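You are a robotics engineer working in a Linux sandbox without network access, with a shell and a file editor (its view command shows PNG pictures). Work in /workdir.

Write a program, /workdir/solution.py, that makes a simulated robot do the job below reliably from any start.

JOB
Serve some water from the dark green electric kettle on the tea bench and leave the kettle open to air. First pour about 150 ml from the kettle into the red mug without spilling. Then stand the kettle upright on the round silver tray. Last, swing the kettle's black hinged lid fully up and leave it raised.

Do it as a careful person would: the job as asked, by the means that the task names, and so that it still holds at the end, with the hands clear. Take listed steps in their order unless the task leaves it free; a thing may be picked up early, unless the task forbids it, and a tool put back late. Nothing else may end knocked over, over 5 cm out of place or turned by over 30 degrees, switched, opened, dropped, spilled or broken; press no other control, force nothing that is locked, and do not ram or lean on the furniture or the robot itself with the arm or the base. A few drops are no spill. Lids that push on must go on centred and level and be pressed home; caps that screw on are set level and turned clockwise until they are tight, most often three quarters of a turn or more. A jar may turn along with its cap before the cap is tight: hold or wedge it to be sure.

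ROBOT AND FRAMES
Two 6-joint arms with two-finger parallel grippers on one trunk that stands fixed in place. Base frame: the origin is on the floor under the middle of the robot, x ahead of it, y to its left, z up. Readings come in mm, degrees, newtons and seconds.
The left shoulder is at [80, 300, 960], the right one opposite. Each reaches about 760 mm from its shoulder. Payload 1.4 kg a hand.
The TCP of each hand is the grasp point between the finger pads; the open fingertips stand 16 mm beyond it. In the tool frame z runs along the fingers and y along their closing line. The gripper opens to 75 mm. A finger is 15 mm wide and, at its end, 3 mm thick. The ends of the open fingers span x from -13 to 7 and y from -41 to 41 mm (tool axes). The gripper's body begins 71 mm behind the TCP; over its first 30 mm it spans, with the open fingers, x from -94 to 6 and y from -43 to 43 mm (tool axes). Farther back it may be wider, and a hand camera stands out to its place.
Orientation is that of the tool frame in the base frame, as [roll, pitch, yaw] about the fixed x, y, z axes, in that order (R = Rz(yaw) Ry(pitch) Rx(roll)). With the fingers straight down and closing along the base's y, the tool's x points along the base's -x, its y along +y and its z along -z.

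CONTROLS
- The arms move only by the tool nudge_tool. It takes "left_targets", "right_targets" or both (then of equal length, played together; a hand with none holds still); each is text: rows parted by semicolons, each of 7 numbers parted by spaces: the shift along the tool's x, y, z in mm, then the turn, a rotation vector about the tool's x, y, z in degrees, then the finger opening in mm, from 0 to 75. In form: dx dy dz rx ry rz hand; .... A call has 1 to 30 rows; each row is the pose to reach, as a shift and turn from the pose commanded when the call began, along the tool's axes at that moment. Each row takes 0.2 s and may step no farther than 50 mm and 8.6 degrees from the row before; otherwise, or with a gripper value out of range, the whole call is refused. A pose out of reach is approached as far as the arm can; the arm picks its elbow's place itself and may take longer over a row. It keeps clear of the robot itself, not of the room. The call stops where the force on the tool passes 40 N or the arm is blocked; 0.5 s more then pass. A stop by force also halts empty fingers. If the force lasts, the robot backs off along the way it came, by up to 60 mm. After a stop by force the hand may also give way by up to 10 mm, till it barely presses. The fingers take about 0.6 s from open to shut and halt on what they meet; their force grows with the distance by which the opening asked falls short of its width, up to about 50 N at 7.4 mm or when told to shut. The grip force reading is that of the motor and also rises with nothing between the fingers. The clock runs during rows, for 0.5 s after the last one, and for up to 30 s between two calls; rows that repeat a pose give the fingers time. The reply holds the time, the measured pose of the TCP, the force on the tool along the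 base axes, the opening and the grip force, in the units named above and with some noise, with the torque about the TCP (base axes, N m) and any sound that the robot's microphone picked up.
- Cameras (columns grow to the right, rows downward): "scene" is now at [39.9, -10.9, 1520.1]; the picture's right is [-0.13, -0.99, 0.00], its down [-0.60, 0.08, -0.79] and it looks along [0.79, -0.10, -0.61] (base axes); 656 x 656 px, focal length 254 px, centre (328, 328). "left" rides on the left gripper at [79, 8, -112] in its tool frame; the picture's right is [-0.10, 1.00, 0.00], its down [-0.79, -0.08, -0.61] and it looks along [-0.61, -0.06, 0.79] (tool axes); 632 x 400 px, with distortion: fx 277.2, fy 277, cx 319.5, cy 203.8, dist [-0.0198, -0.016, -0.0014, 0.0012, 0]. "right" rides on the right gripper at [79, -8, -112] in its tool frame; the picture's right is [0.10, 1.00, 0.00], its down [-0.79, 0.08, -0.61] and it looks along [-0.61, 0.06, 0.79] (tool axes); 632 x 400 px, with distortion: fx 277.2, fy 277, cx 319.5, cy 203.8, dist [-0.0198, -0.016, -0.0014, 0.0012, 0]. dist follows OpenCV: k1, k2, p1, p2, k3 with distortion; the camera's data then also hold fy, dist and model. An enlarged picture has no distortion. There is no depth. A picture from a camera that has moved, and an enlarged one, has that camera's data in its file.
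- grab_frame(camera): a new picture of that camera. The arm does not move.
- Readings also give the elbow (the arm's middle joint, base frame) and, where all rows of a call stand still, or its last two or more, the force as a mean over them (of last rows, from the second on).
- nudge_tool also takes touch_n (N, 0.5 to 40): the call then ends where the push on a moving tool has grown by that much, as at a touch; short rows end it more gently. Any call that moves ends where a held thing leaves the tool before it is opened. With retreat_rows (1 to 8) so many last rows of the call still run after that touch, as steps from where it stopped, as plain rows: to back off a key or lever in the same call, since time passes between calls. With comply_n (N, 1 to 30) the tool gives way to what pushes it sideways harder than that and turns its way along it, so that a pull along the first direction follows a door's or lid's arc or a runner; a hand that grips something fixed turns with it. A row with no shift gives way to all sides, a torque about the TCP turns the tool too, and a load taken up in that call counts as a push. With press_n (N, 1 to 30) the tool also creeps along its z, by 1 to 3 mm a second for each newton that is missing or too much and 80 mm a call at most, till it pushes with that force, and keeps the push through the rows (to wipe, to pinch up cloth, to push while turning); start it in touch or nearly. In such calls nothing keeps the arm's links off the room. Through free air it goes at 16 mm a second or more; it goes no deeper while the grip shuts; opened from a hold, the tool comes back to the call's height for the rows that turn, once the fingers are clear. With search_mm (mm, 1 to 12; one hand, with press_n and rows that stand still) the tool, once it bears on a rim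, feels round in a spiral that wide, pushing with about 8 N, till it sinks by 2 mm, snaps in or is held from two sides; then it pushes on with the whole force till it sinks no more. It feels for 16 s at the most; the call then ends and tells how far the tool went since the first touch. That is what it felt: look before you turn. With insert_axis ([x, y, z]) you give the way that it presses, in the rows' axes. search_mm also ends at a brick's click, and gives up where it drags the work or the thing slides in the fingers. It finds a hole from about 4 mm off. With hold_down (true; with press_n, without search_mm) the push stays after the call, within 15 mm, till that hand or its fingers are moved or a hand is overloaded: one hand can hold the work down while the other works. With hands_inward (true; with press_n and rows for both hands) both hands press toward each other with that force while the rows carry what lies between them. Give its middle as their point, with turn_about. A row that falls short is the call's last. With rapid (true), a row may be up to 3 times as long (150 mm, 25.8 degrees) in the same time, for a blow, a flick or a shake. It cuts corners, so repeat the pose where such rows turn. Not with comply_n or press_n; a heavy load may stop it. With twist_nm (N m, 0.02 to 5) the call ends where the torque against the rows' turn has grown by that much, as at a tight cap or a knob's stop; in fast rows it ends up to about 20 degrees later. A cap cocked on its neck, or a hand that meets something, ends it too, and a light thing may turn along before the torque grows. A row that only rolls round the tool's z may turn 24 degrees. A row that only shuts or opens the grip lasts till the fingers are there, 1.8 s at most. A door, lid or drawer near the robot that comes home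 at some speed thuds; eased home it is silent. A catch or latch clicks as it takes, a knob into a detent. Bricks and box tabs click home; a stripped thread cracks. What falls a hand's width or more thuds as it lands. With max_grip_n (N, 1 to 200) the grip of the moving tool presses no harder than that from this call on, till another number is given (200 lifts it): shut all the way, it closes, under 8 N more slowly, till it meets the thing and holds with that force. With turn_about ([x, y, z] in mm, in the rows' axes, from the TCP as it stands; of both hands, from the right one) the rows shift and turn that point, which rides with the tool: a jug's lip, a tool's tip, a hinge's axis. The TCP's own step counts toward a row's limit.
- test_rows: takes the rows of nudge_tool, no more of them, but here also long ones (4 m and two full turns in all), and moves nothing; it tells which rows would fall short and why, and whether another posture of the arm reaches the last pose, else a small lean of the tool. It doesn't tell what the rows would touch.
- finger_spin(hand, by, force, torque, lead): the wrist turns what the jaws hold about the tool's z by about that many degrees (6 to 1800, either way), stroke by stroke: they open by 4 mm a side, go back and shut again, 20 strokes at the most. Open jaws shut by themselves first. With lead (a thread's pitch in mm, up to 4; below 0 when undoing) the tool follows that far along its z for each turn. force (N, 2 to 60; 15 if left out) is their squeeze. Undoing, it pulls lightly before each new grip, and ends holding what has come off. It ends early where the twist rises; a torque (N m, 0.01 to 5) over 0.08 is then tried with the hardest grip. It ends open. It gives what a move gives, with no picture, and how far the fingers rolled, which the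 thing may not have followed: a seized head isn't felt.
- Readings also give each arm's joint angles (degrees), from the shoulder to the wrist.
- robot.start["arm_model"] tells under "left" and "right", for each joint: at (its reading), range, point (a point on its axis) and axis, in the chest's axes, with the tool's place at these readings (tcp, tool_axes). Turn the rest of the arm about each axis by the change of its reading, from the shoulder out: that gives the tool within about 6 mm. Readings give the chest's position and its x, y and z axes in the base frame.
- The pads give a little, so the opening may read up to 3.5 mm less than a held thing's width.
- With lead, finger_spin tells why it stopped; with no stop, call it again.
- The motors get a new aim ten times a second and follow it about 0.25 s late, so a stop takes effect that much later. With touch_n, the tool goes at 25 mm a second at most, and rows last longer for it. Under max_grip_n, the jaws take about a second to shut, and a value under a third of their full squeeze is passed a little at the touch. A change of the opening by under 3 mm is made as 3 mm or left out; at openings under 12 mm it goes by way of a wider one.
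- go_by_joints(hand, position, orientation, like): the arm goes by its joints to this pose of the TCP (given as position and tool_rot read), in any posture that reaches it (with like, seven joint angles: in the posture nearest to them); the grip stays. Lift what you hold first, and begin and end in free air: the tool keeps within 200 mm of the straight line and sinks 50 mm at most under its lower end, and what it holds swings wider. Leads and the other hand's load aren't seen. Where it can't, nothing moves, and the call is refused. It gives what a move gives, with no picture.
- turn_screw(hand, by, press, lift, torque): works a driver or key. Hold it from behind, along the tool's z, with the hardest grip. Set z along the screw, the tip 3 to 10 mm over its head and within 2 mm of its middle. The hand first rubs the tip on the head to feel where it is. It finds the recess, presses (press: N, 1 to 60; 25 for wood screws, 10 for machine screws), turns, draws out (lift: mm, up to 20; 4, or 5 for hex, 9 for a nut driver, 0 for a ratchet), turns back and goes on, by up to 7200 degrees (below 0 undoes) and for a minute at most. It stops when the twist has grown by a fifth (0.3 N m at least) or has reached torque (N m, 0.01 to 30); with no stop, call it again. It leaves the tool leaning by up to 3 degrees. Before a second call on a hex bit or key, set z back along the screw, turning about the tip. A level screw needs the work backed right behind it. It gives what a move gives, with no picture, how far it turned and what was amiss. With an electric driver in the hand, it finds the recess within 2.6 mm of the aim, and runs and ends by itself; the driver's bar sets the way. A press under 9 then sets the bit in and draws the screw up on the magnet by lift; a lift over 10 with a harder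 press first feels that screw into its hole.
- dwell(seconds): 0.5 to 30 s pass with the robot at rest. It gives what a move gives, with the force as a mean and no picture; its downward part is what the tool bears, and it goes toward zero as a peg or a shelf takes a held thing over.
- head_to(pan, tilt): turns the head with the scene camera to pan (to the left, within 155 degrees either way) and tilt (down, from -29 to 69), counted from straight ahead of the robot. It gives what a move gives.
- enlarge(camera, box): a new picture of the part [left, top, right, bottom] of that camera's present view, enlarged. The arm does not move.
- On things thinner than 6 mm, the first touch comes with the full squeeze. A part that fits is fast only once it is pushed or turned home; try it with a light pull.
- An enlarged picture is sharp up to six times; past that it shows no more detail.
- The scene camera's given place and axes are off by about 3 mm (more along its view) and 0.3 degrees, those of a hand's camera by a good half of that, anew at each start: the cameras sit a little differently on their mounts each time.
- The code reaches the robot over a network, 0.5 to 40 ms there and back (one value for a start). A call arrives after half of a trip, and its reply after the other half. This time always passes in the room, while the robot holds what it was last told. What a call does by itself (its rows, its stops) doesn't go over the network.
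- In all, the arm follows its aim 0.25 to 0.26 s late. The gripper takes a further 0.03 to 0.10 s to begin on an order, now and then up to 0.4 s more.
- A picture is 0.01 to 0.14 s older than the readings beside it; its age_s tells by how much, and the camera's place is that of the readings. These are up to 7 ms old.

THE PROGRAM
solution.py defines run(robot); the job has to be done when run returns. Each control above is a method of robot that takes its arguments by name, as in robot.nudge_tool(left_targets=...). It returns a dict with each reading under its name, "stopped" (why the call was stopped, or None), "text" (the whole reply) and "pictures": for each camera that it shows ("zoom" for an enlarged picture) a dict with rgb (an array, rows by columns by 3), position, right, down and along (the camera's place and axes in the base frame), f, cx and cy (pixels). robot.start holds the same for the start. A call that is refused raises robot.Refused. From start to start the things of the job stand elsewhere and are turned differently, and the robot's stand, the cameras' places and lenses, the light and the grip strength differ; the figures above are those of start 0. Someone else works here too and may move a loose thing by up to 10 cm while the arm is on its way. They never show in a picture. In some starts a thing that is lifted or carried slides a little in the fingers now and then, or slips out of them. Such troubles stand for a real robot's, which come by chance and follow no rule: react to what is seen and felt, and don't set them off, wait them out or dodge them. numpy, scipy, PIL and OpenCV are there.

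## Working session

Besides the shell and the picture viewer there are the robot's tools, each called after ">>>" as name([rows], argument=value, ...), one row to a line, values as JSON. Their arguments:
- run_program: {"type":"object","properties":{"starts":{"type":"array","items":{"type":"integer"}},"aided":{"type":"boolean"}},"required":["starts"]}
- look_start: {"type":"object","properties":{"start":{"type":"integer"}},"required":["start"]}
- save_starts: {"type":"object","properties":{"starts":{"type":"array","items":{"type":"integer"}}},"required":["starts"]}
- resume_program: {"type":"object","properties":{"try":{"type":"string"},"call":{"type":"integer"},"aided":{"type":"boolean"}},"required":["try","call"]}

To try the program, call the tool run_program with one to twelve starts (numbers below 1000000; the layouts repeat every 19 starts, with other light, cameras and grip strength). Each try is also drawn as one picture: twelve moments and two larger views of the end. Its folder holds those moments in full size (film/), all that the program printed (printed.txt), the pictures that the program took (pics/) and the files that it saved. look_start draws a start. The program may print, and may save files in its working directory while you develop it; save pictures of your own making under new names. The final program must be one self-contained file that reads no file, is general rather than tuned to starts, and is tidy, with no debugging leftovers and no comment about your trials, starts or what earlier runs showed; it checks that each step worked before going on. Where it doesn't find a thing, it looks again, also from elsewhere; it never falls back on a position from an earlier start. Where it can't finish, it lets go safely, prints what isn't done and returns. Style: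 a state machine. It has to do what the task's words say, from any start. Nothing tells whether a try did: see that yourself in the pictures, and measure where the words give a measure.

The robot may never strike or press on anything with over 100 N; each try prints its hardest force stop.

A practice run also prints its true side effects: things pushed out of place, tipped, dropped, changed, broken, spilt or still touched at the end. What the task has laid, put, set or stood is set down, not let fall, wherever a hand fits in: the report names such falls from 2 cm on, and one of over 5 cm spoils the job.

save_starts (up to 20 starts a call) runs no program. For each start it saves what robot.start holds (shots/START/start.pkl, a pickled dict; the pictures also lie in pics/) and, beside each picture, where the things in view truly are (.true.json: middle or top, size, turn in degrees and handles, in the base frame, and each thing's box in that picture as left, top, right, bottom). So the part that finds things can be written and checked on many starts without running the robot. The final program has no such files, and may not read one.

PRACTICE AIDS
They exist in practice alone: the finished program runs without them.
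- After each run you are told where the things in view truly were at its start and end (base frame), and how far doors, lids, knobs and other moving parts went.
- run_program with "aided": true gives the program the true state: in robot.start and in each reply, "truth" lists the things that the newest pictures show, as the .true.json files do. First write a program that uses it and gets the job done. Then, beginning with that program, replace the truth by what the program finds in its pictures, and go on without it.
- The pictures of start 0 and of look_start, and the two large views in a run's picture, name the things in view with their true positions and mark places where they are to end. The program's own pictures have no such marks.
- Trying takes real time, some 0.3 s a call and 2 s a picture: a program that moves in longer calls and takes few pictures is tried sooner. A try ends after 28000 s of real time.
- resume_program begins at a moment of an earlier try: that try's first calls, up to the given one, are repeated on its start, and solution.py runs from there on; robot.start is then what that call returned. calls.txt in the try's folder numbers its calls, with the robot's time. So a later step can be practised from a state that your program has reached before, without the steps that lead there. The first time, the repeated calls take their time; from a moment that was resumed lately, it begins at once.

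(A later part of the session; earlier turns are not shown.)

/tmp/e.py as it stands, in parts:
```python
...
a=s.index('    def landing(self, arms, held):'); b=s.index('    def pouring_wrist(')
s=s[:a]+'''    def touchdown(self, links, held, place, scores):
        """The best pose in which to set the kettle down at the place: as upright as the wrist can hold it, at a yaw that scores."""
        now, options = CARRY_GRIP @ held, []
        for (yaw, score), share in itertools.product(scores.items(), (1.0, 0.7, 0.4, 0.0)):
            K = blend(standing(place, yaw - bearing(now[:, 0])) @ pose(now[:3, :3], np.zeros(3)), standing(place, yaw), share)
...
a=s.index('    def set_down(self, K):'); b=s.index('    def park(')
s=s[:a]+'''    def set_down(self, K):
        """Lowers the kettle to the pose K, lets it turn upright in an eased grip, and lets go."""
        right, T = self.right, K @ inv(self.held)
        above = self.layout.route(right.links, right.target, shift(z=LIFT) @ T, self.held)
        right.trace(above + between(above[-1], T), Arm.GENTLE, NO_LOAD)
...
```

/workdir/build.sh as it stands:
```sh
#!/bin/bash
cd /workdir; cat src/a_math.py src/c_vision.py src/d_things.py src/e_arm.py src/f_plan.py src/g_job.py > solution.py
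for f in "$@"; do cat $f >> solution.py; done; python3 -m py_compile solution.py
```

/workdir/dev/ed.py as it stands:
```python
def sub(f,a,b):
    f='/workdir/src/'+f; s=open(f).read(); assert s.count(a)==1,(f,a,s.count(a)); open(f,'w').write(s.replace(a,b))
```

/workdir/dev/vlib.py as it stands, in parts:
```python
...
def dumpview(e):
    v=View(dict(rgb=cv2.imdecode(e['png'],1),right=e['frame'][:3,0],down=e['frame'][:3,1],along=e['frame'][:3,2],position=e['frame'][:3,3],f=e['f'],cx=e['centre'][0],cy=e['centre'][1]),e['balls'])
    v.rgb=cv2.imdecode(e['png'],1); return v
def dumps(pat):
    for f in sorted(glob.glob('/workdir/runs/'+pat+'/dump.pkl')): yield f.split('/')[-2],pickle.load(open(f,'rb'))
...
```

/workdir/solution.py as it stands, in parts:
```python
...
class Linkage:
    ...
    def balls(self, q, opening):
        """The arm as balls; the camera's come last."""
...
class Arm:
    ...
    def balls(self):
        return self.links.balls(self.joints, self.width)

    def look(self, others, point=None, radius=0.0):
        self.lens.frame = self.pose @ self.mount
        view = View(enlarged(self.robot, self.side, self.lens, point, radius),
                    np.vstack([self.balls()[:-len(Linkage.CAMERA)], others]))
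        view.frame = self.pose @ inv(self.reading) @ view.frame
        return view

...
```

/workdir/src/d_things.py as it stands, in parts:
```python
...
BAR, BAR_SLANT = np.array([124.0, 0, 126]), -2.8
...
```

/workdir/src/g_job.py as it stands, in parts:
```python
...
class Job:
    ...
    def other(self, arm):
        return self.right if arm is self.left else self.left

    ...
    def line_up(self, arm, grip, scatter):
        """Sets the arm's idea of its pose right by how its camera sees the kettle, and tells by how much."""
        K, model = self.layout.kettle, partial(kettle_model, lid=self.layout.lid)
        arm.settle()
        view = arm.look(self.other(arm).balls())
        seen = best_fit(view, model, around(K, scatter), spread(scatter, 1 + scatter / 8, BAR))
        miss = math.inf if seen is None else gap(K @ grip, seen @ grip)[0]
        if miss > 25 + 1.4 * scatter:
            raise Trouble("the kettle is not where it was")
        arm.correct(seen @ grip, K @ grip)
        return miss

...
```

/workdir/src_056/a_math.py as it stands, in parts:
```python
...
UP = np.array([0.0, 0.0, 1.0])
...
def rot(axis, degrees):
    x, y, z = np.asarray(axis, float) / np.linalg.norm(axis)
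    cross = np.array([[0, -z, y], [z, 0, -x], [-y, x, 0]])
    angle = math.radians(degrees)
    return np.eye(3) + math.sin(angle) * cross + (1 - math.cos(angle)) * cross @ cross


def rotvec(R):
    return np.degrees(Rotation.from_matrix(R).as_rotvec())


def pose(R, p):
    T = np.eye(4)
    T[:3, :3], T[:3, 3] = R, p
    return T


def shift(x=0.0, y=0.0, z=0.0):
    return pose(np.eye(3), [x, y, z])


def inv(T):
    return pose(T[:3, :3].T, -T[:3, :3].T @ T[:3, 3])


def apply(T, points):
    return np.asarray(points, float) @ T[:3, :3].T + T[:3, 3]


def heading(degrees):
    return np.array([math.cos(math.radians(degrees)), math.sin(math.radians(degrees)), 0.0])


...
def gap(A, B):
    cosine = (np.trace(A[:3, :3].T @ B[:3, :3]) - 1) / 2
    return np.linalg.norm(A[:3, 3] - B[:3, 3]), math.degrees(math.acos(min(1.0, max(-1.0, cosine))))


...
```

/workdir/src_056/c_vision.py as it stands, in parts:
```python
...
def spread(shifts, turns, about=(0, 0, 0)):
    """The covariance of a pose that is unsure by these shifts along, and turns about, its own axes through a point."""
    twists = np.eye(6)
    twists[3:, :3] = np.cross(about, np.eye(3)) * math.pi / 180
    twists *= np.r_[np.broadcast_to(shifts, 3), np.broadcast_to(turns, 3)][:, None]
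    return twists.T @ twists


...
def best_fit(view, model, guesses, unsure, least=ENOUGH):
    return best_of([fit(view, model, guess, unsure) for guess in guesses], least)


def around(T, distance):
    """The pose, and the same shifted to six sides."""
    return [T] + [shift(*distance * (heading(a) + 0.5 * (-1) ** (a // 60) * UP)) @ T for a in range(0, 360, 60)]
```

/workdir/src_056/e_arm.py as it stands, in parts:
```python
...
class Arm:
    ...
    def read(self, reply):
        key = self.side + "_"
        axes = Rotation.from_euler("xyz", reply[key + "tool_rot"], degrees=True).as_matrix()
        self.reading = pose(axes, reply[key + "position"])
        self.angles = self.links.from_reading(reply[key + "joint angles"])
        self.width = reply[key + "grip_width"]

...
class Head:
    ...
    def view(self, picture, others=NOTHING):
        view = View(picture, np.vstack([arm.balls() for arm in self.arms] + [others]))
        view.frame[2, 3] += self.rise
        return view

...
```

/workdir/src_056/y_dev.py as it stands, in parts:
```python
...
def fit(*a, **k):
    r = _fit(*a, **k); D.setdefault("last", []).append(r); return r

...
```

```bash
cd /workdir && cat src/f_plan.py
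```

```text
# ---------------------------------------------------------------- planning

def handle_grip(angle, pitch, depth=7.0):
    """The tool on the handle, in the kettle's frame; at angle 0 the fingers point at the kettle's middle."""
    return pose(rot([0, 1, 0], BAR_SLANT) @ hand_axes(180 + angle, pitch), BAR) @ shift(z=depth)


def knob_grip(pitch):
    """The tool on the lid's knob, with the fingers along the hinge."""
    return pose(hand_axes(90, pitch), KNOB - (3 + min(0, pitch) / 4) * UP) @ shift(z=0.5 * max(0, pitch) + 2)


NEAR, FAR = 48.0, 88.0      # how far before a grip the hand stops to look
LOOKOUT = shift(50, 0, -125)    # from here, before the knob, the hand's camera sees most of the kettle
SINK, HOLD_SINK = 22.0, 13.0    # how much farther the narrowed fingers go for a deep grip on the handle


def backed(T, distance=FAR, sink=0.0):
    """The tool drawn back from T, and up once the fingers are clear."""
    return shift(z=np.interp(distance, [0, NEAR, FAR], [0, 4, 30])) @ T @ shift(z=-distance - sink)


# The fingers take the handle from the side, so that pouring is a roll of the hand. With the wrist bent far
# aside, the kettle hangs close to the forearm and weighs least on the soft joints.
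CARRY_GRIP, CARRY_WRIST = handle_grip(-90, 0, 12 + SINK), -80.0
WEIGHT, MASS_CENTRE, LIFT = 10.5, np.array([5.0, 0, 75]), 48.0
FIRST_TILT, LEVEL_TILT, LAST_TILT = 52.0, 96.0, 104.0   # at the level tilt the kettle's wall lies flat
TILTS = FIRST_TILT, 80.0, LEVEL_TILT, LAST_TILT
EASY_SAG = 70.0             # an arm that ends a move much farther than this below its aim counts as blocked


def carried(links, point, place, tilt=0.0, wrist=CARRY_WRIST):
    """The carried kettle's pose with its point at the place, its spout tilted down, and the wrist bent as given."""
    R = rot([0, 1, 0], -tilt)
    T = pose(R, -R @ point) @ CARRY_GRIP
    yaw = wrist - bearing(T[:3, 2])
    aside = -(rot(UP, yaw) @ apply(T, [-links.OFFSET, 0, -links.HAND]))[1]
    way = place - links.base
    R = rot(UP, yaw + bearing(way) - math.degrees(math.asin(np.clip(aside / math.hypot(way[0], way[1]), -1, 1)))) @ R
    return pose(R, place - R @ point)


def pouring(links, spout, mug, tilt, wrist):
    """The kettle's pose at this tilt, with its spout over the mug and its foot off the bench."""
    over = mug + max(MUG_HEIGHT + 21, SPOUT[2] * math.cos(math.radians(tilt)) + LIFT) * UP
    backward = bearing(carried(links, spout, over, tilt, wrist)[:, 1]) - 90
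    return carried(links, spout, over + rot(UP, backward) @ [np.interp(tilt, [35, 62], [50, 18]), 3, 0], tilt, wrist)


def swung(roll, yaw):
    """The kettle's pose in the tool's frame when it has swung round in the fingers."""
    return inv(CARRY_GRIP) @ pose(rot([1, 0, 0], roll) @ rot(UP, yaw), BAR) @ shift(*-BAR)


def settling(K, held):
    """The kettle's and the tool's poses once it has turned upright from K, where it leans on the edge of its foot."""
    upright = standing(K[:3, 3] - BODY[0, 0] * math.sin(math.radians(lean(K))) * UP, bearing(K[:, 0]))
    return upright, shift(*apply(upright, BAR) - apply(K, BAR)) @ K @ inv(held)


def sag(links, q, held, weight=WEIGHT):
    """How far the command must lead the tool to bear the kettle, which has the pose held in the tool's frame."""
    lead = links.offset(q, weight * UP, apply(held, MASS_CENTRE))
    return gap(links.tool(q), links.tool(q + lead))[0]


def tug(K, pull):
    """The loads of the left hand, which pulls the knob of the kettle at K, and of the right, which holds it down."""
    back, hinge = K[:3, 0], K[:3, 1]
    down, across = max(0.0, pull - 4), pull / 4
    couple = 0.014 * pull + 0.1235 * down - 0.112 * across + 0.15
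    return np.r_[pull * UP - across * back, 0.5 * hinge], np.r_[across * back - down * UP, -couple * hinge]


class Layout:
    """Where the things stand, and the plans that follow from it."""

    def __init__(self):
        self.kettle = self.mug = self.tray = self.edge = None
        self.lid = 0.0

    def depth(self, points):
        """How far behind the bench's front edge."""
        return points @ self.edge[0] - self.edge[1]

    def kettle_balls(self):
        lid = placed(lid_pose(self.lid), np.array([[0, 0, 200, 62.0]])) if self.lid > 4 else NOTHING
        return placed(self.kettle, np.vstack([KETTLE_BALLS, lid]))

    def on_tray(self):
        return np.linalg.norm((self.kettle[:3, 3] - self.tray)[:2]) < 35 and lean(self.kettle) < 4

    def clearance(self, *others):
        """A function for the gap that balls leave to the others, the mug, the tray, the bench and its back row."""
        things = np.vstack([*others, placed(shift(*self.mug), MUG_BALLS), placed(shift(*self.tray), TRAY_BALLS)])
        back = max(280, self.depth(self.kettle[:3, 3]) + 65)

        def gap_left(balls):
            above, depth = balls[:, 2] - balls[:, 3] - BENCH, self.depth(balls[:, :3]) + balls[:, 3]
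            back_row, wall = np.maximum(above - 250, back - depth), 450 - depth
            return min(room(balls, things), above.min() + 10, back_row.min(), wall.min())

        return gap_left

    def ease(self, links, poses, *others):
        """How freely an arm takes all these poses: the least of its joint margins and gaps, a degree for 1.5 mm."""
        joints = [links.solve(T) for T in poses]
        least = min(map(links.margin, joints))
        if least < 0:
            return least
        gap_left = self.clearance(*others)
        return min(least, min(gap_left(links.balls(q, 54)) for q in joints) / 1.5)

    def lifting_spots(self, links):
        """Free places near the kettle where the arm can bear it, the best first."""
        here = self.kettle[:3, 3]
        if np.linalg.norm(here - self.tray) < TRAY_RADIUS + BODY[0, 0]:
            return [here]
        steps = np.stack(np.meshgrid(*[np.arange(-240.0, 241, 10)] * 2, [0.0]), -1).reshape(-1, 3)
        ways = here + np.linspace(0, 1, 8)[:, None, None] * steps
        depths = self.depth(ways[-1])
        fits = (depths > min(82, self.depth(here) - 1)) & (depths < max(self.depth(here), 130) + 1)
        reach = np.linalg.norm(ways[-1] - links.base, axis=1)
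        cost = np.maximum(reach - 570, 0) + np.maximum(470 - reach, 0) + 0.3 * np.linalg.norm(steps, axis=1)
        for thing in (self.tray, self.mug):
            distances = np.linalg.norm(ways - thing, axis=2)
            fits &= (distances > min(230, np.linalg.norm(here - thing) - 1)).all(0)
            cost += 3 * np.maximum(235 - distances[-1], 0)
        return ways[-1][fits][np.argsort(cost[fits])]

    def slide_to(self, goal):
        """The kettle's poses on the bench from here to the goal, with the handle passing on the robot's side."""
        here, a, b = self.kettle[:3, 3], bearing(self.kettle[:, 0]) % 360, bearing(goal[:, 0]) % 360
        n = int(max(abs(b - a) / 4, np.linalg.norm(goal[:3, 3] - here) / 12)) + 2
        return [standing(here + s * (goal[:3, 3] - here), a + s * (b - a)) for s in np.linspace(0, 1, n)]

    def taking(self, links, K):
        """How freely the arm can take the kettle at K to carry it; below zero it should not."""
        T = K @ CARRY_GRIP
        ease, q = self.ease(links, [T, backed(T, FAR, SINK)]), links.solve(T)
        return ease - 4 if q is None else min(ease - 4, links.margin(q) - 8, q[4] + 74, 30 - q[4])

    def turn_for_taking(self, arms):
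        right = arms[1].links
        goals = [carried(right, np.zeros(3), spot, wrist=-56) for spot in self.lifting_spots(right)[:120]]
        return self.turning(arms, goals, lambda K: min(self.taking(right, K), 7))

    def turn_for_opening(self, arms):
        goals = [standing(self.kettle[:3, 3], yaw) for yaw in range(-175, -89, 5)]
        return self.turning(arms, goals, partial(self.opening, arms))

    def turning(self, arms, goals, merit):
        """The arm, grip and slide that bring the kettle farthest toward the goal of most merit."""
        path = self.slide_to(max(goals, key=merit))
        enough = [merit(K) > 0 for K in path]
        options = []
        for arm, angle, pitch in itertools.product(arms, range(-90, 91, 15), (12, 24)):
            grip = handle_grip(angle, pitch)
            least = self.ease(arm.links, [backed(path[0] @ grip)])
            for n, K in enumerate(path):
                T = K @ grip
                least = min(least, self.ease(arm.links, [T]), 105 - abs(wrap(bearing(T[:, 2]) - bearing(self.edge[0]))))
                if least < 6:
                    break
                ease = min(least, self.ease(arm.links, [backed(T)]))
                if n > 0 and ease >= 6:
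                    score = 100 * n / (len(path) - 1) + 30 * enough[n] + min(ease, 25) - pitch / 3 - abs(angle) / 30
                    options.append((score, arm, grip, path[:n + 1]))
        if not options:
            raise Trouble("neither hand can get at the kettle's handle")
        return max(options, key=lambda option: option[0])[1:]

    def route(self, links, A, B, held):
        """Tool poses that carry the kettle from A to above B: low, but well over the mug where that is near."""
        poses = []
        for T in links.arc(A, B):
            foot = apply(T @ held, ring(BODY[0, 0], 0))
            distance = np.linalg.norm((foot - self.mug)[:, :2], axis=1).min()
            rise = BENCH + np.interp(distance, [150, 270], [MUG_HEIGHT, 0]) - foot[:, 2].min()
            for spare in (52, 42, 32, 22):
                raised = shift(z=max(0.0, rise + spare)) @ T
                if links.margin(links.solve(raised)) > 5:
                    break
            poses.append(raised)
        return [T for T in poses[:-1] if links.margin(links.solve(T)) > 0] + poses[-1:]

    def lifting(self, links, K, angles, *others):
        """The best score, with its grip, for the left hand to lead the lid of the kettle at K through these angles."""
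        options = []
        for pitch in (8, 0, -5, -10):
            poses = [K @ lid_pose(a) @ knob_grip(pitch) for a in angles]
            approach = [poses[0] @ LOOKOUT, backed(poses[0]), backed(poses[-1])]
            ease = min(self.ease(links, poses, *others), self.ease(links, approach))
            options.append((min(ease, 12) + (pitch + 10) / 4 - 50 * (ease < 3), knob_grip(pitch)))
        return max(options, key=lambda option: option[0])

    def unlatching(self, arms, K):
        """The best score, with its grips, for the right hand to hold the kettle at K while the left tugs at the lid."""
        left, right = (arm.links for arm in arms)
        options = []
        for angle in range(-75, -29, 15):
            hold = shift(z=-15) @ handle_grip(angle, 10, 12 + HOLD_SINK)
            poses = [K @ hold, backed(K @ hold, FAR, HOLD_SINK)]
            ease = self.ease(right, poses)
            if ease > 3:
                score, knob = self.lifting(left, K, (0, 30), *(right.balls(right.solve(T), 22) for T in poses))
                options.append((score + min(ease - 12, 0) - angle / 6, hold, knob))
        return max(options, key=lambda option: option[0], default=(-99, None, None))

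    def opening(self, arms, K, unlatched=False):
        """The score for all that remains to be done to the lid; below zero it cannot be done."""
        swing = self.lifting(arms[0].links, K, np.linspace(self.lid, LID_OPEN + 6, 3))[0]
        return swing if unlatched or swing < 0 else min(swing + 5, self.unlatching(arms, K)[0])

    def touchdown(self, links, held, place, scores):
        """The kettle's pose for setting down at the place: as upright as the wrist allows, at a yaw that scores."""
        now, options = CARRY_GRIP @ held, []
        for (yaw, score), share in itertools.product(scores.items(), (1.0, 0.7, 0.4, 0.0)):
            hanging = standing(place, yaw - bearing(now[:, 0])) @ pose(now[:3, :3], np.zeros(3))
            K = blend(hanging, standing(place, yaw), share)
            K = shift(z=BODY[0, 0] * math.sin(math.radians(lean(K)))) @ K
            T, end = K @ inv(held), settling(K, held)[1]
            ease = self.ease(links, [shift(z=22) @ T, T, end, backed(end, NEAR, SINK), backed(end, FAR, SINK)])
            if ease > 0:
                strain = max(0, sag(links, links.solve(T), held) - 85)
                options.append((score - 2 * lean(K) + 3 * min(ease, 6) - strain / 3, K))
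        if not options:
            raise Trouble("the right arm cannot stand the kettle there")
        return max(options, key=lambda option: option[0])[1]

    def landing(self, arms, held):
        """The pose in which to set the kettle down on the tray, turned so that its lid can be opened."""
        away = self.tray - arms[0].links.base
        place = self.tray + 4 * UP - np.clip(np.linalg.norm(away) - 670, 0, 15) * heading(bearing(away))
        scores = {yaw: max(-20, self.opening(arms, standing(place, yaw))) for yaw in range(-175, -89, 5)}
        return self.touchdown(arms[1].links, held, place, scores)

    def putting_back(self, links, held):
        """The pose in which to set the kettle down where it last stood, turned so that it can be taken again."""
        place = self.kettle[:3, 3]
        scores = {yaw: 5 * (self.taking(links, standing(place, yaw)) > 0) for yaw in range(-175, -79, 5)}
        return self.touchdown(links, held, place, scores)

    def pouring_wrists(self, links, spout):
        """The wrist's bend at each of the TILTS: the most that reaches, and steady while the water runs."""
        def margin(tilt, wrist):
            return min(8, links.margin(links.solve(pouring(links, spout, self.mug, tilt, wrist) @ CARRY_GRIP)))

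        tilts = FIRST_TILT, LEVEL_TILT, LEVEL_TILT, LAST_TILT
        return np.maximum.accumulate([max(range(-72, -19, 3), key=partial(margin, tilt)) for tilt in tilts])

    def viewpoint(self, arm, kettles, others, aims):
        """Joints from which the arm's camera looks steeply into the mug and sees the kettles' tops past its fingers."""
        links, mouth = arm.links, self.mug + MUG_HEIGHT * UP
        wanted = np.vstack([ring(44, 0)[::15] + mouth] + [apply(K, [SPOUT, KNOB]) for K in kettles])
        gap_left = self.clearance(others, aims, *(placed(K, KETTLE_BALLS) for K in kettles))

        def misfit(q):
            camera, balls = links.tool(q) @ arm.mount, links.balls(q, 0)
            eye, local = camera[:3, 3], apply(inv(camera), wanted)
            slope = math.degrees(math.asin(unit(eye - mouth)[2]))
            outside = np.maximum(np.abs(local[:, :2] / np.maximum(local[:, 2:], 1)) - [0.88, 0.52], 0).ravel()
            return np.r_[max(0, 54 - slope) / 3, 30 * outside, max(0, 45 - gap_left(balls)) / 2,
                         np.maximum(16 - sight_gaps(eye, wanted, balls[:-len(links.CAMERA)]), 0) / 4,
                         np.maximum(10 - sight_gaps(eye, wanted[:7], others), 0) / 6]

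        toward = bearing(mouth - links.base)
        bounds = links.LOW + [8, 8, 27, 8, 8, 6], links.HIGH - 6
        results = [least_squares(misfit, [toward + 10, 40, 32, 20, aside, roll], bounds=bounds, x_scale=10, max_nfev=40)
                   for roll in (-105, -35, 35, 105) for aside in (-30, 20)]
        return min(results, key=lambda result: result.cost).x
```

```bash
cd /workdir && cat > dev/lu1.py <<'E'
exec(open('/workdir/dev/vlib.py').read())
out=[]
for r,D in dumps('0[45]*'):
    if r[:3] in ('048','049'): continue
    for i,d in enumerate(D):
        if d['who']!='line_up': continue
        sc=int(round(np.linalg.norm(d['guesses'][1][:3,3]-d['guesses'][0][:3,3])/1.118))
        if sc!=15: continue
        K=d['guesses'][0]; T=d['T']
        if T is None: print(r,i,'FAIL'); continue
        out.append((r,i,d))
        v=dumpview(d)
        dl=apply(T,BAR)-apply(K,BAR); rv=rotvec((inv(K)@T)[:3,:3])
        dist=np.linalg.norm(v.frame[:3,3]-apply(K,BAR))
        if np.linalg.norm(dl)>24 or d['found']/max(d['total'],1)<0.72 : print(r,i,'found',d['found'],d['total'],dl,rv,int(dist))
print(len(out))
import time
t=time.time(); fit(v,kettle_model,K,spread(15,2.9,BAR)); print(time.time()-t)
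E
python3 dev/lu1.py; sed -n 85,100p src/y_dev.py
```

```text
040_start18 2 found 152 220 [ -3.2 -15.9 -19.8] [-3.4  0.6 -7.5] 289
041_start100 4 found 221 310 [-6.8  6.9  8. ] [-6.6 -1.6 -0.3] 207
041_start104 81 found 185 257 [ -2.3  -5.1 -21.9] [-2.3 -2.7 -3.3] 287
041_start104 97 found 110 211 [ 12.  -22.6  -2.2] [ 4.6 -4.9 -3.2] 204
041_start104 103 found 104 203 [-0.7 -3.5 -4.2] [ 0.9  0.4 -2.2] 205
041_start104 109 found 104 195 [ 1.6 -2.  -0.9] [ 2.2  0.4 -3. ] 204
041_start104 115 found 102 202 [-1.2  2.5 -0.4] [ 2.8  1.3 -0.9] 205
041_start104 121 found 102 194 [1.2 2.1 2.3] [ 1.8  0.5 -0.7] 204
041_start104 127 found 99 205 [ 0.  -3.4  1.1] [ 0.9 -0.5 -2.3] 206
041_start104 132 found 102 208 [-0.8 -2.6  2.1] [-0.1 -0.4 -1.4] 206
041_start107 10 found 128 204 [-11.8   8.4   4.3] [1.2 4.3 1.7] 194
041_start96 59 found 201 280 [  1.9 -15.8 -13.3] [-1.7 -0.2 -3.7] 287
042_start114 3 found 69 100 [-1.3  1.6  3.3] [-1.3 -7.1  0.4] 207
042_start114 186 found 70 100 [-12.6  -8.2 -16.2] [-0.6  1.2 -1.8] 287
042_start114 193 found 71 100 [-1.6 -7.8  6.5] [ 0.7  0.1 -0.6] 281
044_start129 3 found 71 100 [3.9 0.5 8.7] [-3.6 -4.6  0.1] 207
046_start131 65 found 71 100 [ 5.9 -9.5 -9.1] [-1.9 -0.4 -1.2] 288
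047_start128 82 found 71 100 [ 0.1  8.3 -0.1] [-2.8  1.1  0.5] 321
054_start221 8 found 82 100 [-26.    5.   19.5] [ 1.1  3.9 -3.8] 193
054_start235 3 found 69 100 [ 8.2 -6.7 -6. ] [-4.9 -3.2  0.9] 207
054_start235 61 found 70 100 [-10.9 -11.8  -8.3] [-0.9 -0.8 -5.1] 280
054_start235 69 found 69 100 [ 1.  -4.4 -4.7] [ 0.3  0.6 -1.8] 290
054_start250 8 found 77 100 [-1.9  8.  24.4] [ 0.4  0.4 -0.9] 208
055_start221 6 found 71 100 [-0.4 -8.8  5.9] [ 0.3  0.3 -1.8] 273
058_start271 3 found 71 100 [-8.9  8.2 12.6] [-6.3 -2.8 -0.9] 207
058_start278 8 found 70 100 [-39.9  -6.9  -4.4] [ 0.3  4.2 -6.9] 196
191
0.06555652618408203
    T = _best_fit(view, model, guesses, *a, **k)
    ev, share, B = max(D["last"], key=lambda r: r[0]); found, total = round(100 * share), 100
    name = getattr(model, "__name__", "kettle_model")[:-6]
    extra = ""
    if name == "kettle" and true_kettle() is not None:
        E = inv(true_kettle()) @ B
        extra = "vs true %s %s" % (apply(B, BAR) - apply(true_kettle(), BAR), rotvec(E[:3, :3]))
    if name == "mug" and true_mug() is not None:
        extra = "vs true %s" % (B[:3, 3] - true_mug())
    say("  fit", inspect.stack()[1].function, name, "%d/%d ev%.0f" % (found, total, ev), "FAIL" if T is None else "", B[:3, 3], "moved %.0f/%.1f" % gap(guesses[0], B), extra)
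    if name != "body": overlay(view, model, B)
    D.setdefault("dump", []).append(dict(call=view.call, who=inspect.stack()[1].function, name=name, lid=getattr(model, "keywords", {}).get("lid", 0), guesses=guesses, a=a, T=B, found=found, total=total,
        K=true_kettle(), mug=true_mug(), tray=thing("serving tray") and thing("serving tray")["centre"], frame=view.frame.copy(), f=view.f, centre=view.centre, balls=view.balls, png=view.png))
    return T
_water_in = water_in
def water_in(view, mug):
```

```bash
cd /workdir && cat > dev/lu2.py <<'E'
exec(open('/workdir/dev/vlib.py').read())
import sys
part=int(sys.argv[1])
cv2.setNumThreads(1)
E=[]
for r,D in dumps('05[3458]*'):
    for i,d in enumerate(D):
        if d['who']!='line_up': continue
        sc=int(round(np.linalg.norm(d['guesses'][1][:3,3]-d['guesses'][0][:3,3])/1.118))
        if sc==15: E.append((r,i,d))
rng=np.random.default_rng(part)
def glanced(view,T,angle,n=6,phase=0):
    F=view.frame
    return [F@pose(rot(heading(a),angle),np.zeros(3))@inv(F)@T for a in np.arange(n)*360/n+phase]
U=spread(15,2.9,BAR)
res=[]
for r,i,d in E[part::2]:
    v=dumpview(d); K=d['guesses'][0]; model=partial(kettle_model,lid=d['lid'])
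    F=lambda gs,U=U:[fit(v,model,g,U) for g in gs]
    top=lambda R:max(R,key=lambda x:x[0])
    ref=top(F([d['T']]+glanced(v,K,5)+glanced(v,K,9)))
    ref=top([ref]+F([ref[2]]))
    Tr=ref[2]
    for k in range(3):
        piv=v.frame@shift(0,0,-60)
        ax=heading(rng.uniform(0,360))+UP*rng.normal(0,.4)
        ang=rng.uniform(4,8)
        G=shift(*rng.normal(0,4,3))@piv@pose(rot(ax,ang),np.zeros(3))@inv(piv)@Tr
        A=F(around(G,15)); a=top(A)
        B=F(glanced(v,G,6)); b=top(B+A[:1])
        c=top(A+B)
        e=top(A+F(around(a[2],15)))
        f=top(A[:1]+B+F(glanced(v,b[2],6,phase=30)))
        ok=[gap(x[2]@shift(*BAR),Tr@shift(*BAR))[0]<8 for x in (a,b,c,e,f)]
        res.append(ok)
        if not all(ok): print(r,i,'ref %.0f %.2f'%ref[:2],'off %.0f/%.1f'%gap(G@shift(*BAR),Tr@shift(*BAR)),[('ok' if o else '%.0f/%.2f/%.0fmm'%(x[0],x[1],gap(x[2]@shift(*BAR),Tr@shift(*BAR))[0])) for o,x in zip(ok,(a,b,c,e,f))],flush=True)
print(len(res),np.sum(res,0))
E
(OMP_NUM_THREADS=1 python3 dev/lu2.py 0 > /tmp/lu0.txt &  OMP_NUM_THREADS=1 python3 dev/lu2.py 1 > /tmp/lu1.txt; wait); cat /tmp/lu0.txt /tmp/lu1.txt
```

```text
053_start212 14 ref 113 0.92 off 37/8.0 ['53/0.63/40mm', '53/0.63/40mm', '53/0.63/40mm', '54/0.60/40mm', '76/0.78/21mm']
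053_start212 110 ref 98 0.74 off 48/7.7 ['47/0.52/16mm', 'ok', 'ok', 'ok', 'ok']
054_start221 3 ref 90 0.72 off 34/7.7 ['63/0.72/78mm', 'ok', 'ok', '64/0.73/79mm', 'ok']
054_start221 3 ref 90 0.72 off 36/7.9 ['21/0.44/25mm', 'ok', 'ok', 'ok', 'ok']
054_start221 70 ref 91 0.82 off 43/7.5 ['72/0.67/9mm', 'ok', 'ok', 'ok', 'ok']
054_start221 78 ref 107 0.81 off 39/7.1 ['44/0.64/32mm', '68/0.66/18mm', '68/0.66/18mm', '48/0.65/20mm', 'ok']
054_start230 3 ref 123 0.93 off 32/7.8 ['73/0.73/9mm', 'ok', 'ok', 'ok', 'ok']
054_start230 61 ref 99 0.87 off 39/7.7 ['56/0.67/42mm', '57/0.69/42mm', '57/0.69/42mm', '100/0.78/9mm', '101/0.76/10mm']
054_start231 13 ref 103 0.88 off 33/7.5 ['58/0.65/16mm', 'ok', 'ok', 'ok', 'ok']
054_start231 69 ref 100 0.89 off 34/7.3 ['53/0.56/33mm', 'ok', 'ok', 'ok', 'ok']
054_start231 69 ref 100 0.89 off 32/6.0 ['53/0.69/39mm', 'ok', 'ok', 'ok', 'ok']
054_start235 3 ref 58 0.67 off 32/6.7 ['ok', '54/0.65/14mm', 'ok', 'ok', 'ok']
054_start235 3 ref 58 0.67 off 25/6.3 ['52/0.64/14mm', '53/0.66/13mm', '53/0.66/13mm', 'ok', '53/0.66/13mm']
054_start235 61 ref 80 0.71 off 37/6.9 ['32/0.50/29mm', '40/0.51/24mm', '40/0.51/24mm', 'ok', 'ok']
054_start250 72 ref 99 0.74 off 38/6.7 ['56/0.53/17mm', 'ok', 'ok', 'ok', 'ok']
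055_start221 6 ref 87 0.72 off 51/7.8 ['22/0.46/65mm', 'ok', 'ok', '25/0.47/66mm', 'ok']
055_start221 6 ref 87 0.72 off 45/7.3 ['59/0.62/20mm', 'ok', 'ok', 'ok', 'ok']
055_start221 6 ref 87 0.72 off 39/6.3 ['31/0.53/46mm', 'ok', 'ok', 'ok', 'ok']
058_start271 3 ref 68 0.70 off 37/6.7 ['4/0.38/27mm', 'ok', 'ok', 'ok', 'ok']
058_start276 3 ref 62 0.71 off 31/6.3 ['19/0.42/31mm', 'ok', 'ok', '19/0.42/31mm', 'ok']
81 [62 75 76 75 78]
054_start212 3 ref 106 0.81 off 31/7.4 ['36/0.50/26mm', 'ok', 'ok', 'ok', 'ok']
054_start212 3 ref 106 0.81 off 35/6.9 ['34/0.46/20mm', 'ok', 'ok', 'ok', 'ok']
054_start212 68 ref 101 0.73 off 27/4.0 ['ok', '89/0.74/10mm', 'ok', 'ok', 'ok']
054_start221 76 ref 85 0.78 off 43/7.9 ['63/0.66/11mm', 'ok', 'ok', 'ok', 'ok']
054_start230 59 ref 98 0.77 off 38/7.4 ['39/0.49/31mm', 'ok', 'ok', 'ok', 'ok']
054_start230 66 ref 107 0.78 off 38/7.8 ['ok', '100/0.75/9mm', 'ok', 'ok', 'ok']
054_start231 75 ref 114 0.78 off 45/6.5 ['45/0.50/33mm', 'ok', 'ok', 'ok', 'ok']
054_start231 75 ref 114 0.78 off 43/6.8 ['97/0.79/11mm', 'ok', 'ok', 'ok', 'ok']
054_start235 9 ref 110 0.90 off 32/7.8 ['55/0.73/38mm', 'ok', 'ok', 'ok', 'ok']
054_start235 9 ref 110 0.90 off 32/7.3 ['53/0.64/35mm', 'ok', 'ok', '54/0.64/36mm', 'ok']
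054_start235 63 ref 98 0.81 off 29/5.6 ['49/0.58/24mm', 'ok', 'ok', '97/0.81/33mm', 'ok']
054_start250 3 ref 97 0.79 off 36/7.2 ['74/0.70/69mm', 'ok', 'ok', 'ok', 'ok']
055_start221 0 ref 84 0.74 off 36/5.5 ['71/0.76/11mm', 'ok', 'ok', 'ok', 'ok']
055_start221 8 ref 105 0.86 off 35/7.9 ['64/0.62/39mm', '68/0.75/18mm', '68/0.75/18mm', 'ok', 'ok']
055_start221 8 ref 105 0.86 off 33/8.0 ['53/0.57/31mm', 'ok', 'ok', 'ok', 'ok']
058_start278 8 ref 85 0.88 off 36/7.6 ['ok', '52/0.74/29mm', 'ok', 'ok', 'ok']
81 [68 77 80 79 81]
```

```bash
cd /workdir && cat > dev/lu3.py <<'E'
exec(open('/workdir/dev/vlib.py').read())
import sys
part=int(sys.argv[1]); SC=int(sys.argv[2]); lo,hi=map(float,sys.argv[3:5])
cv2.setNumThreads(1)
E=[]
for r,D in dumps('05[3458]*'):
    for i,d in enumerate(D):
        if d['who']!='line_up': continue
        sc=int(round(np.linalg.norm(d['guesses'][1][:3,3]-d['guesses'][0][:3,3])/1.118))
        if sc==SC: E.append((r,i,d))
rng=np.random.default_rng(part+10)
def glanced(view,T,angle,n=6,phase=0):
    F=view.frame
    return [F@pose(rot(heading(a),angle),np.zeros(3))@inv(F)@T for a in np.arange(n)*360/n+phase]
U=spread(SC,1+SC/8,BAR)
res=[]
for r,i,d in E[part::2]:
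    v=dumpview(d); K=d['guesses'][0]; model=partial(kettle_model,lid=d['lid'])
    F=lambda gs,U=U:[fit(v,model,g,U) for g in gs]
    top=lambda R:max(R,key=lambda x:x[0])
    ref=top(F([d['T']]+glanced(v,K,SC/3)+glanced(v,K,SC*.6)))
    ref=top([ref]+F([ref[2]]))
    Tr=ref[2]
    for k in range(3):
        piv=v.frame@shift(0,0,-60)
        ax=heading(rng.uniform(0,360))+UP*rng.normal(0,.4)
        ang=rng.uniform(lo,hi)
        G=shift(*rng.normal(0,4 if SC>10 else 2.5,3))@piv@pose(rot(ax,ang),np.zeros(3))@inv(piv)@Tr
        if k==2: G=K
        A=F(around(G,SC)); a=top(A)
        B=A[:1]+F(glanced(v,G,SC*.4)); b=top(B)
        c=top(B+F(around(b[2],SC)))
        e=top(B+F([b[2]]+glanced(v,b[2],SC*.4)))
        f=top(B+F([b[2]]))
        ok=[gap(x[2]@shift(*BAR),Tr@shift(*BAR))[0]<(8 if SC>10 else 4) for x in (a,b,c,e,f)]
        res.append(ok)
        if not all(ok[1:]) or (k==2 and not ok[0]): print(r,i,k,'ref %.0f %.2f'%ref[:2],'off %.0f/%.1f'%gap(G@shift(*BAR),Tr@shift(*BAR)),[('ok' if o else '%.0f/%.2f/%.0fmm'%(x[0],x[1],gap(x[2]@shift(*BAR),Tr@shift(*BAR))[0])) for o,x in zip(ok,(a,b,c,e,f))],flush=True)
print(len(res),np.sum(res,0))
E
(OMP_NUM_THREADS=1 python3 dev/lu3.py 0 15 4 8 > /tmp/lu0.txt &  OMP_NUM_THREADS=1 python3 dev/lu3.py 1 15 4 8 > /tmp/lu1.txt; wait); cat /tmp/lu0.txt /tmp/lu1.txt
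```

```text
054_start235 3 0 ref 58 0.68 off 32/6.0 ['47/0.66/17mm', '54/0.65/14mm', 'ok', 'ok', 'ok']
054_start235 3 1 ref 58 0.68 off 26/5.8 ['49/0.68/38mm', '52/0.67/14mm', '54/0.66/13mm', 'ok', '52/0.67/14mm']
054_start235 3 2 ref 58 0.68 off 12/6.3 ['ok', '53/0.66/13mm', 'ok', 'ok', 'ok']
058_start276 3 2 ref 62 0.73 off 15/6.3 ['ok', '57/0.68/10mm', 'ok', 'ok', 'ok']
81 [68 77 80 81 80]
054_start221 8 2 ref 106 0.94 off 30/5.0 ['81/0.82/12mm', 'ok', 'ok', 'ok', 'ok']
054_start221 65 1 ref 104 0.86 off 36/7.6 ['56/0.66/26mm', '67/0.76/16mm', 'ok', 'ok', '68/0.74/11mm']
054_start231 75 1 ref 113 0.79 off 39/6.4 ['ok', 'ok', 'ok', '113/0.77/8mm', 'ok']
054_start231 75 2 ref 113 0.79 off 4/3.0 ['ok', '114/0.77/8mm', 'ok', '114/0.77/8mm', '114/0.77/8mm']
054_start235 63 0 ref 98 0.81 off 35/7.1 ['78/0.74/48mm', '49/0.60/17mm', 'ok', 'ok', 'ok']
058_start278 8 2 ref 84 0.90 off 30/4.9 ['46/0.70/37mm', 'ok', 'ok', 'ok', 'ok']
81 [70 78 81 79 79]
```

```bash
cd /workdir && (OMP_NUM_THREADS=1 python3 dev/lu3.py 0 5 1.5 4.5 > /tmp/lu0.txt &  OMP_NUM_THREADS=1 python3 dev/lu3.py 1 5 1.5 4.5 > /tmp/lu1.txt; wait); cat /tmp/lu0.txt /tmp/lu1.txt
```

```text
053_start212 114 1 ref 109 0.90 off 20/4.1 ['76/0.74/14mm', '77/0.77/17mm', 'ok', 'ok', 'ok']
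054_start212 69 0 ref 77 0.81 off 19/3.9 ['79/0.85/7mm', '80/0.85/7mm', '80/0.85/7mm', '80/0.85/7mm', '80/0.85/7mm']
058_start276 4 2 ref 63 0.78 off 6/3.4 ['ok', '62/0.73/6mm', '64/0.75/10mm', '65/0.76/10mm', '62/0.73/6mm']
90 [87 87 88 88 88]
053_start212 112 0 ref 78 0.83 off 12/4.2 ['ok', '76/0.78/5mm', '76/0.77/5mm', '76/0.77/5mm', '76/0.77/5mm']
053_start212 112 2 ref 78 0.83 off 5/1.9 ['78/0.76/4mm', '76/0.78/5mm', '76/0.78/5mm', '76/0.78/5mm', '76/0.78/5mm']
055_start221 9 0 ref 103 0.83 off 19/4.4 ['75/0.70/7mm', '77/0.75/5mm', 'ok', 'ok', 'ok']
058_start278 9 2 ref 54 0.71 off 2/3.3 ['ok', '54/0.70/5mm', 'ok', '54/0.67/5mm', '54/0.70/5mm']
90 [88 86 88 87 87]
```

```bash
cd /workdir && cp -r src src_058 && python3 - <<'E'
exec(open('dev/ed.py').read())
sub('g_job.py','''        view = arm.look(self.other(arm).balls())
        seen = best_fit(view, model, around(K, scatter), spread(scatter, 1 + scatter / 8, BAR))
''','''        view, unsure = arm.look(self.other(arm).balls()), spread(scatter, 1 + scatter / 8, BAR)
        rough = best_fit(view, model, glanced(view, K), unsure, -1) if scatter > 10 else K
        seen = best_fit(view, model, around(rough, scatter), unsure)
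''')
s=open('src/c_vision.py').read()
s+='''

def glanced(view, T, angle=6.0):
    """The pose, and the same as it would seem if the camera were turned to six sides."""
    turns = [pose(rot(heading(a), angle), np.zeros(3)) for a in range(0, 360, 60)]
    return [T] + [view.frame @ turn @ inv(view.frame) @ T for turn in turns]
'''
open('src/c_vision.py','w').write(s)
E
sed -e 's/^def glanced(view,T,angle,n=6,phase=0):/def glanced(view,T,angle,n=6,phase=0):/' -e 's/e=top(B+F(\[b\[2\]\]+glanced(v,b\[2\],SC\*.4)))/e=top(F(around(b[2],SC)))/' dev/lu3.py > dev/lu4.py; diff dev/lu3.py dev/lu4.py
(OMP_NUM_THREADS=1 python3 dev/lu4.py 0 15 4 8 > /tmp/lu0.txt &  OMP_NUM_THREADS=1 python3 dev/lu4.py 1 15 4 8 > /tmp/lu1.txt; wait); cat /tmp/lu0.txt /tmp/lu1.txt; ./build.sh; awk 'length>120' solution.py; wc -l solution.py
```

```text
33c33
<         e=top(B+F([b[2]]+glanced(v,b[2],SC*.4)))
---
>         e=top(F(around(b[2],SC)))
054_start235 3 0 ref 58 0.68 off 32/6.0 ['47/0.66/17mm', '54/0.65/14mm', 'ok', 'ok', 'ok']
054_start235 3 1 ref 58 0.68 off 26/5.8 ['49/0.68/38mm', '52/0.67/14mm', '54/0.66/13mm', '54/0.66/13mm', '52/0.67/14mm']
054_start235 3 2 ref 58 0.68 off 12/6.3 ['ok', '53/0.66/13mm', 'ok', 'ok', 'ok']
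058_start276 3 2 ref 62 0.73 off 15/6.3 ['ok', '57/0.68/10mm', 'ok', 'ok', 'ok']
81 [68 77 80 80 80]
054_start221 8 2 ref 106 0.94 off 30/5.0 ['81/0.82/12mm', 'ok', 'ok', 'ok', 'ok']
054_start221 65 1 ref 104 0.86 off 36/7.6 ['56/0.66/26mm', '67/0.76/16mm', 'ok', 'ok', '68/0.74/11mm']
054_start231 75 2 ref 113 0.79 off 4/3.0 ['ok', '114/0.77/8mm', 'ok', 'ok', '114/0.77/8mm']
054_start235 63 0 ref 98 0.81 off 35/7.1 ['78/0.74/48mm', '49/0.60/17mm', 'ok', 'ok', 'ok']
058_start278 8 2 ref 84 0.90 off 30/4.9 ['46/0.70/37mm', 'ok', 'ok', 'ok', 'ok']
81 [70 78 81 81 79]
1551 solution.py
```

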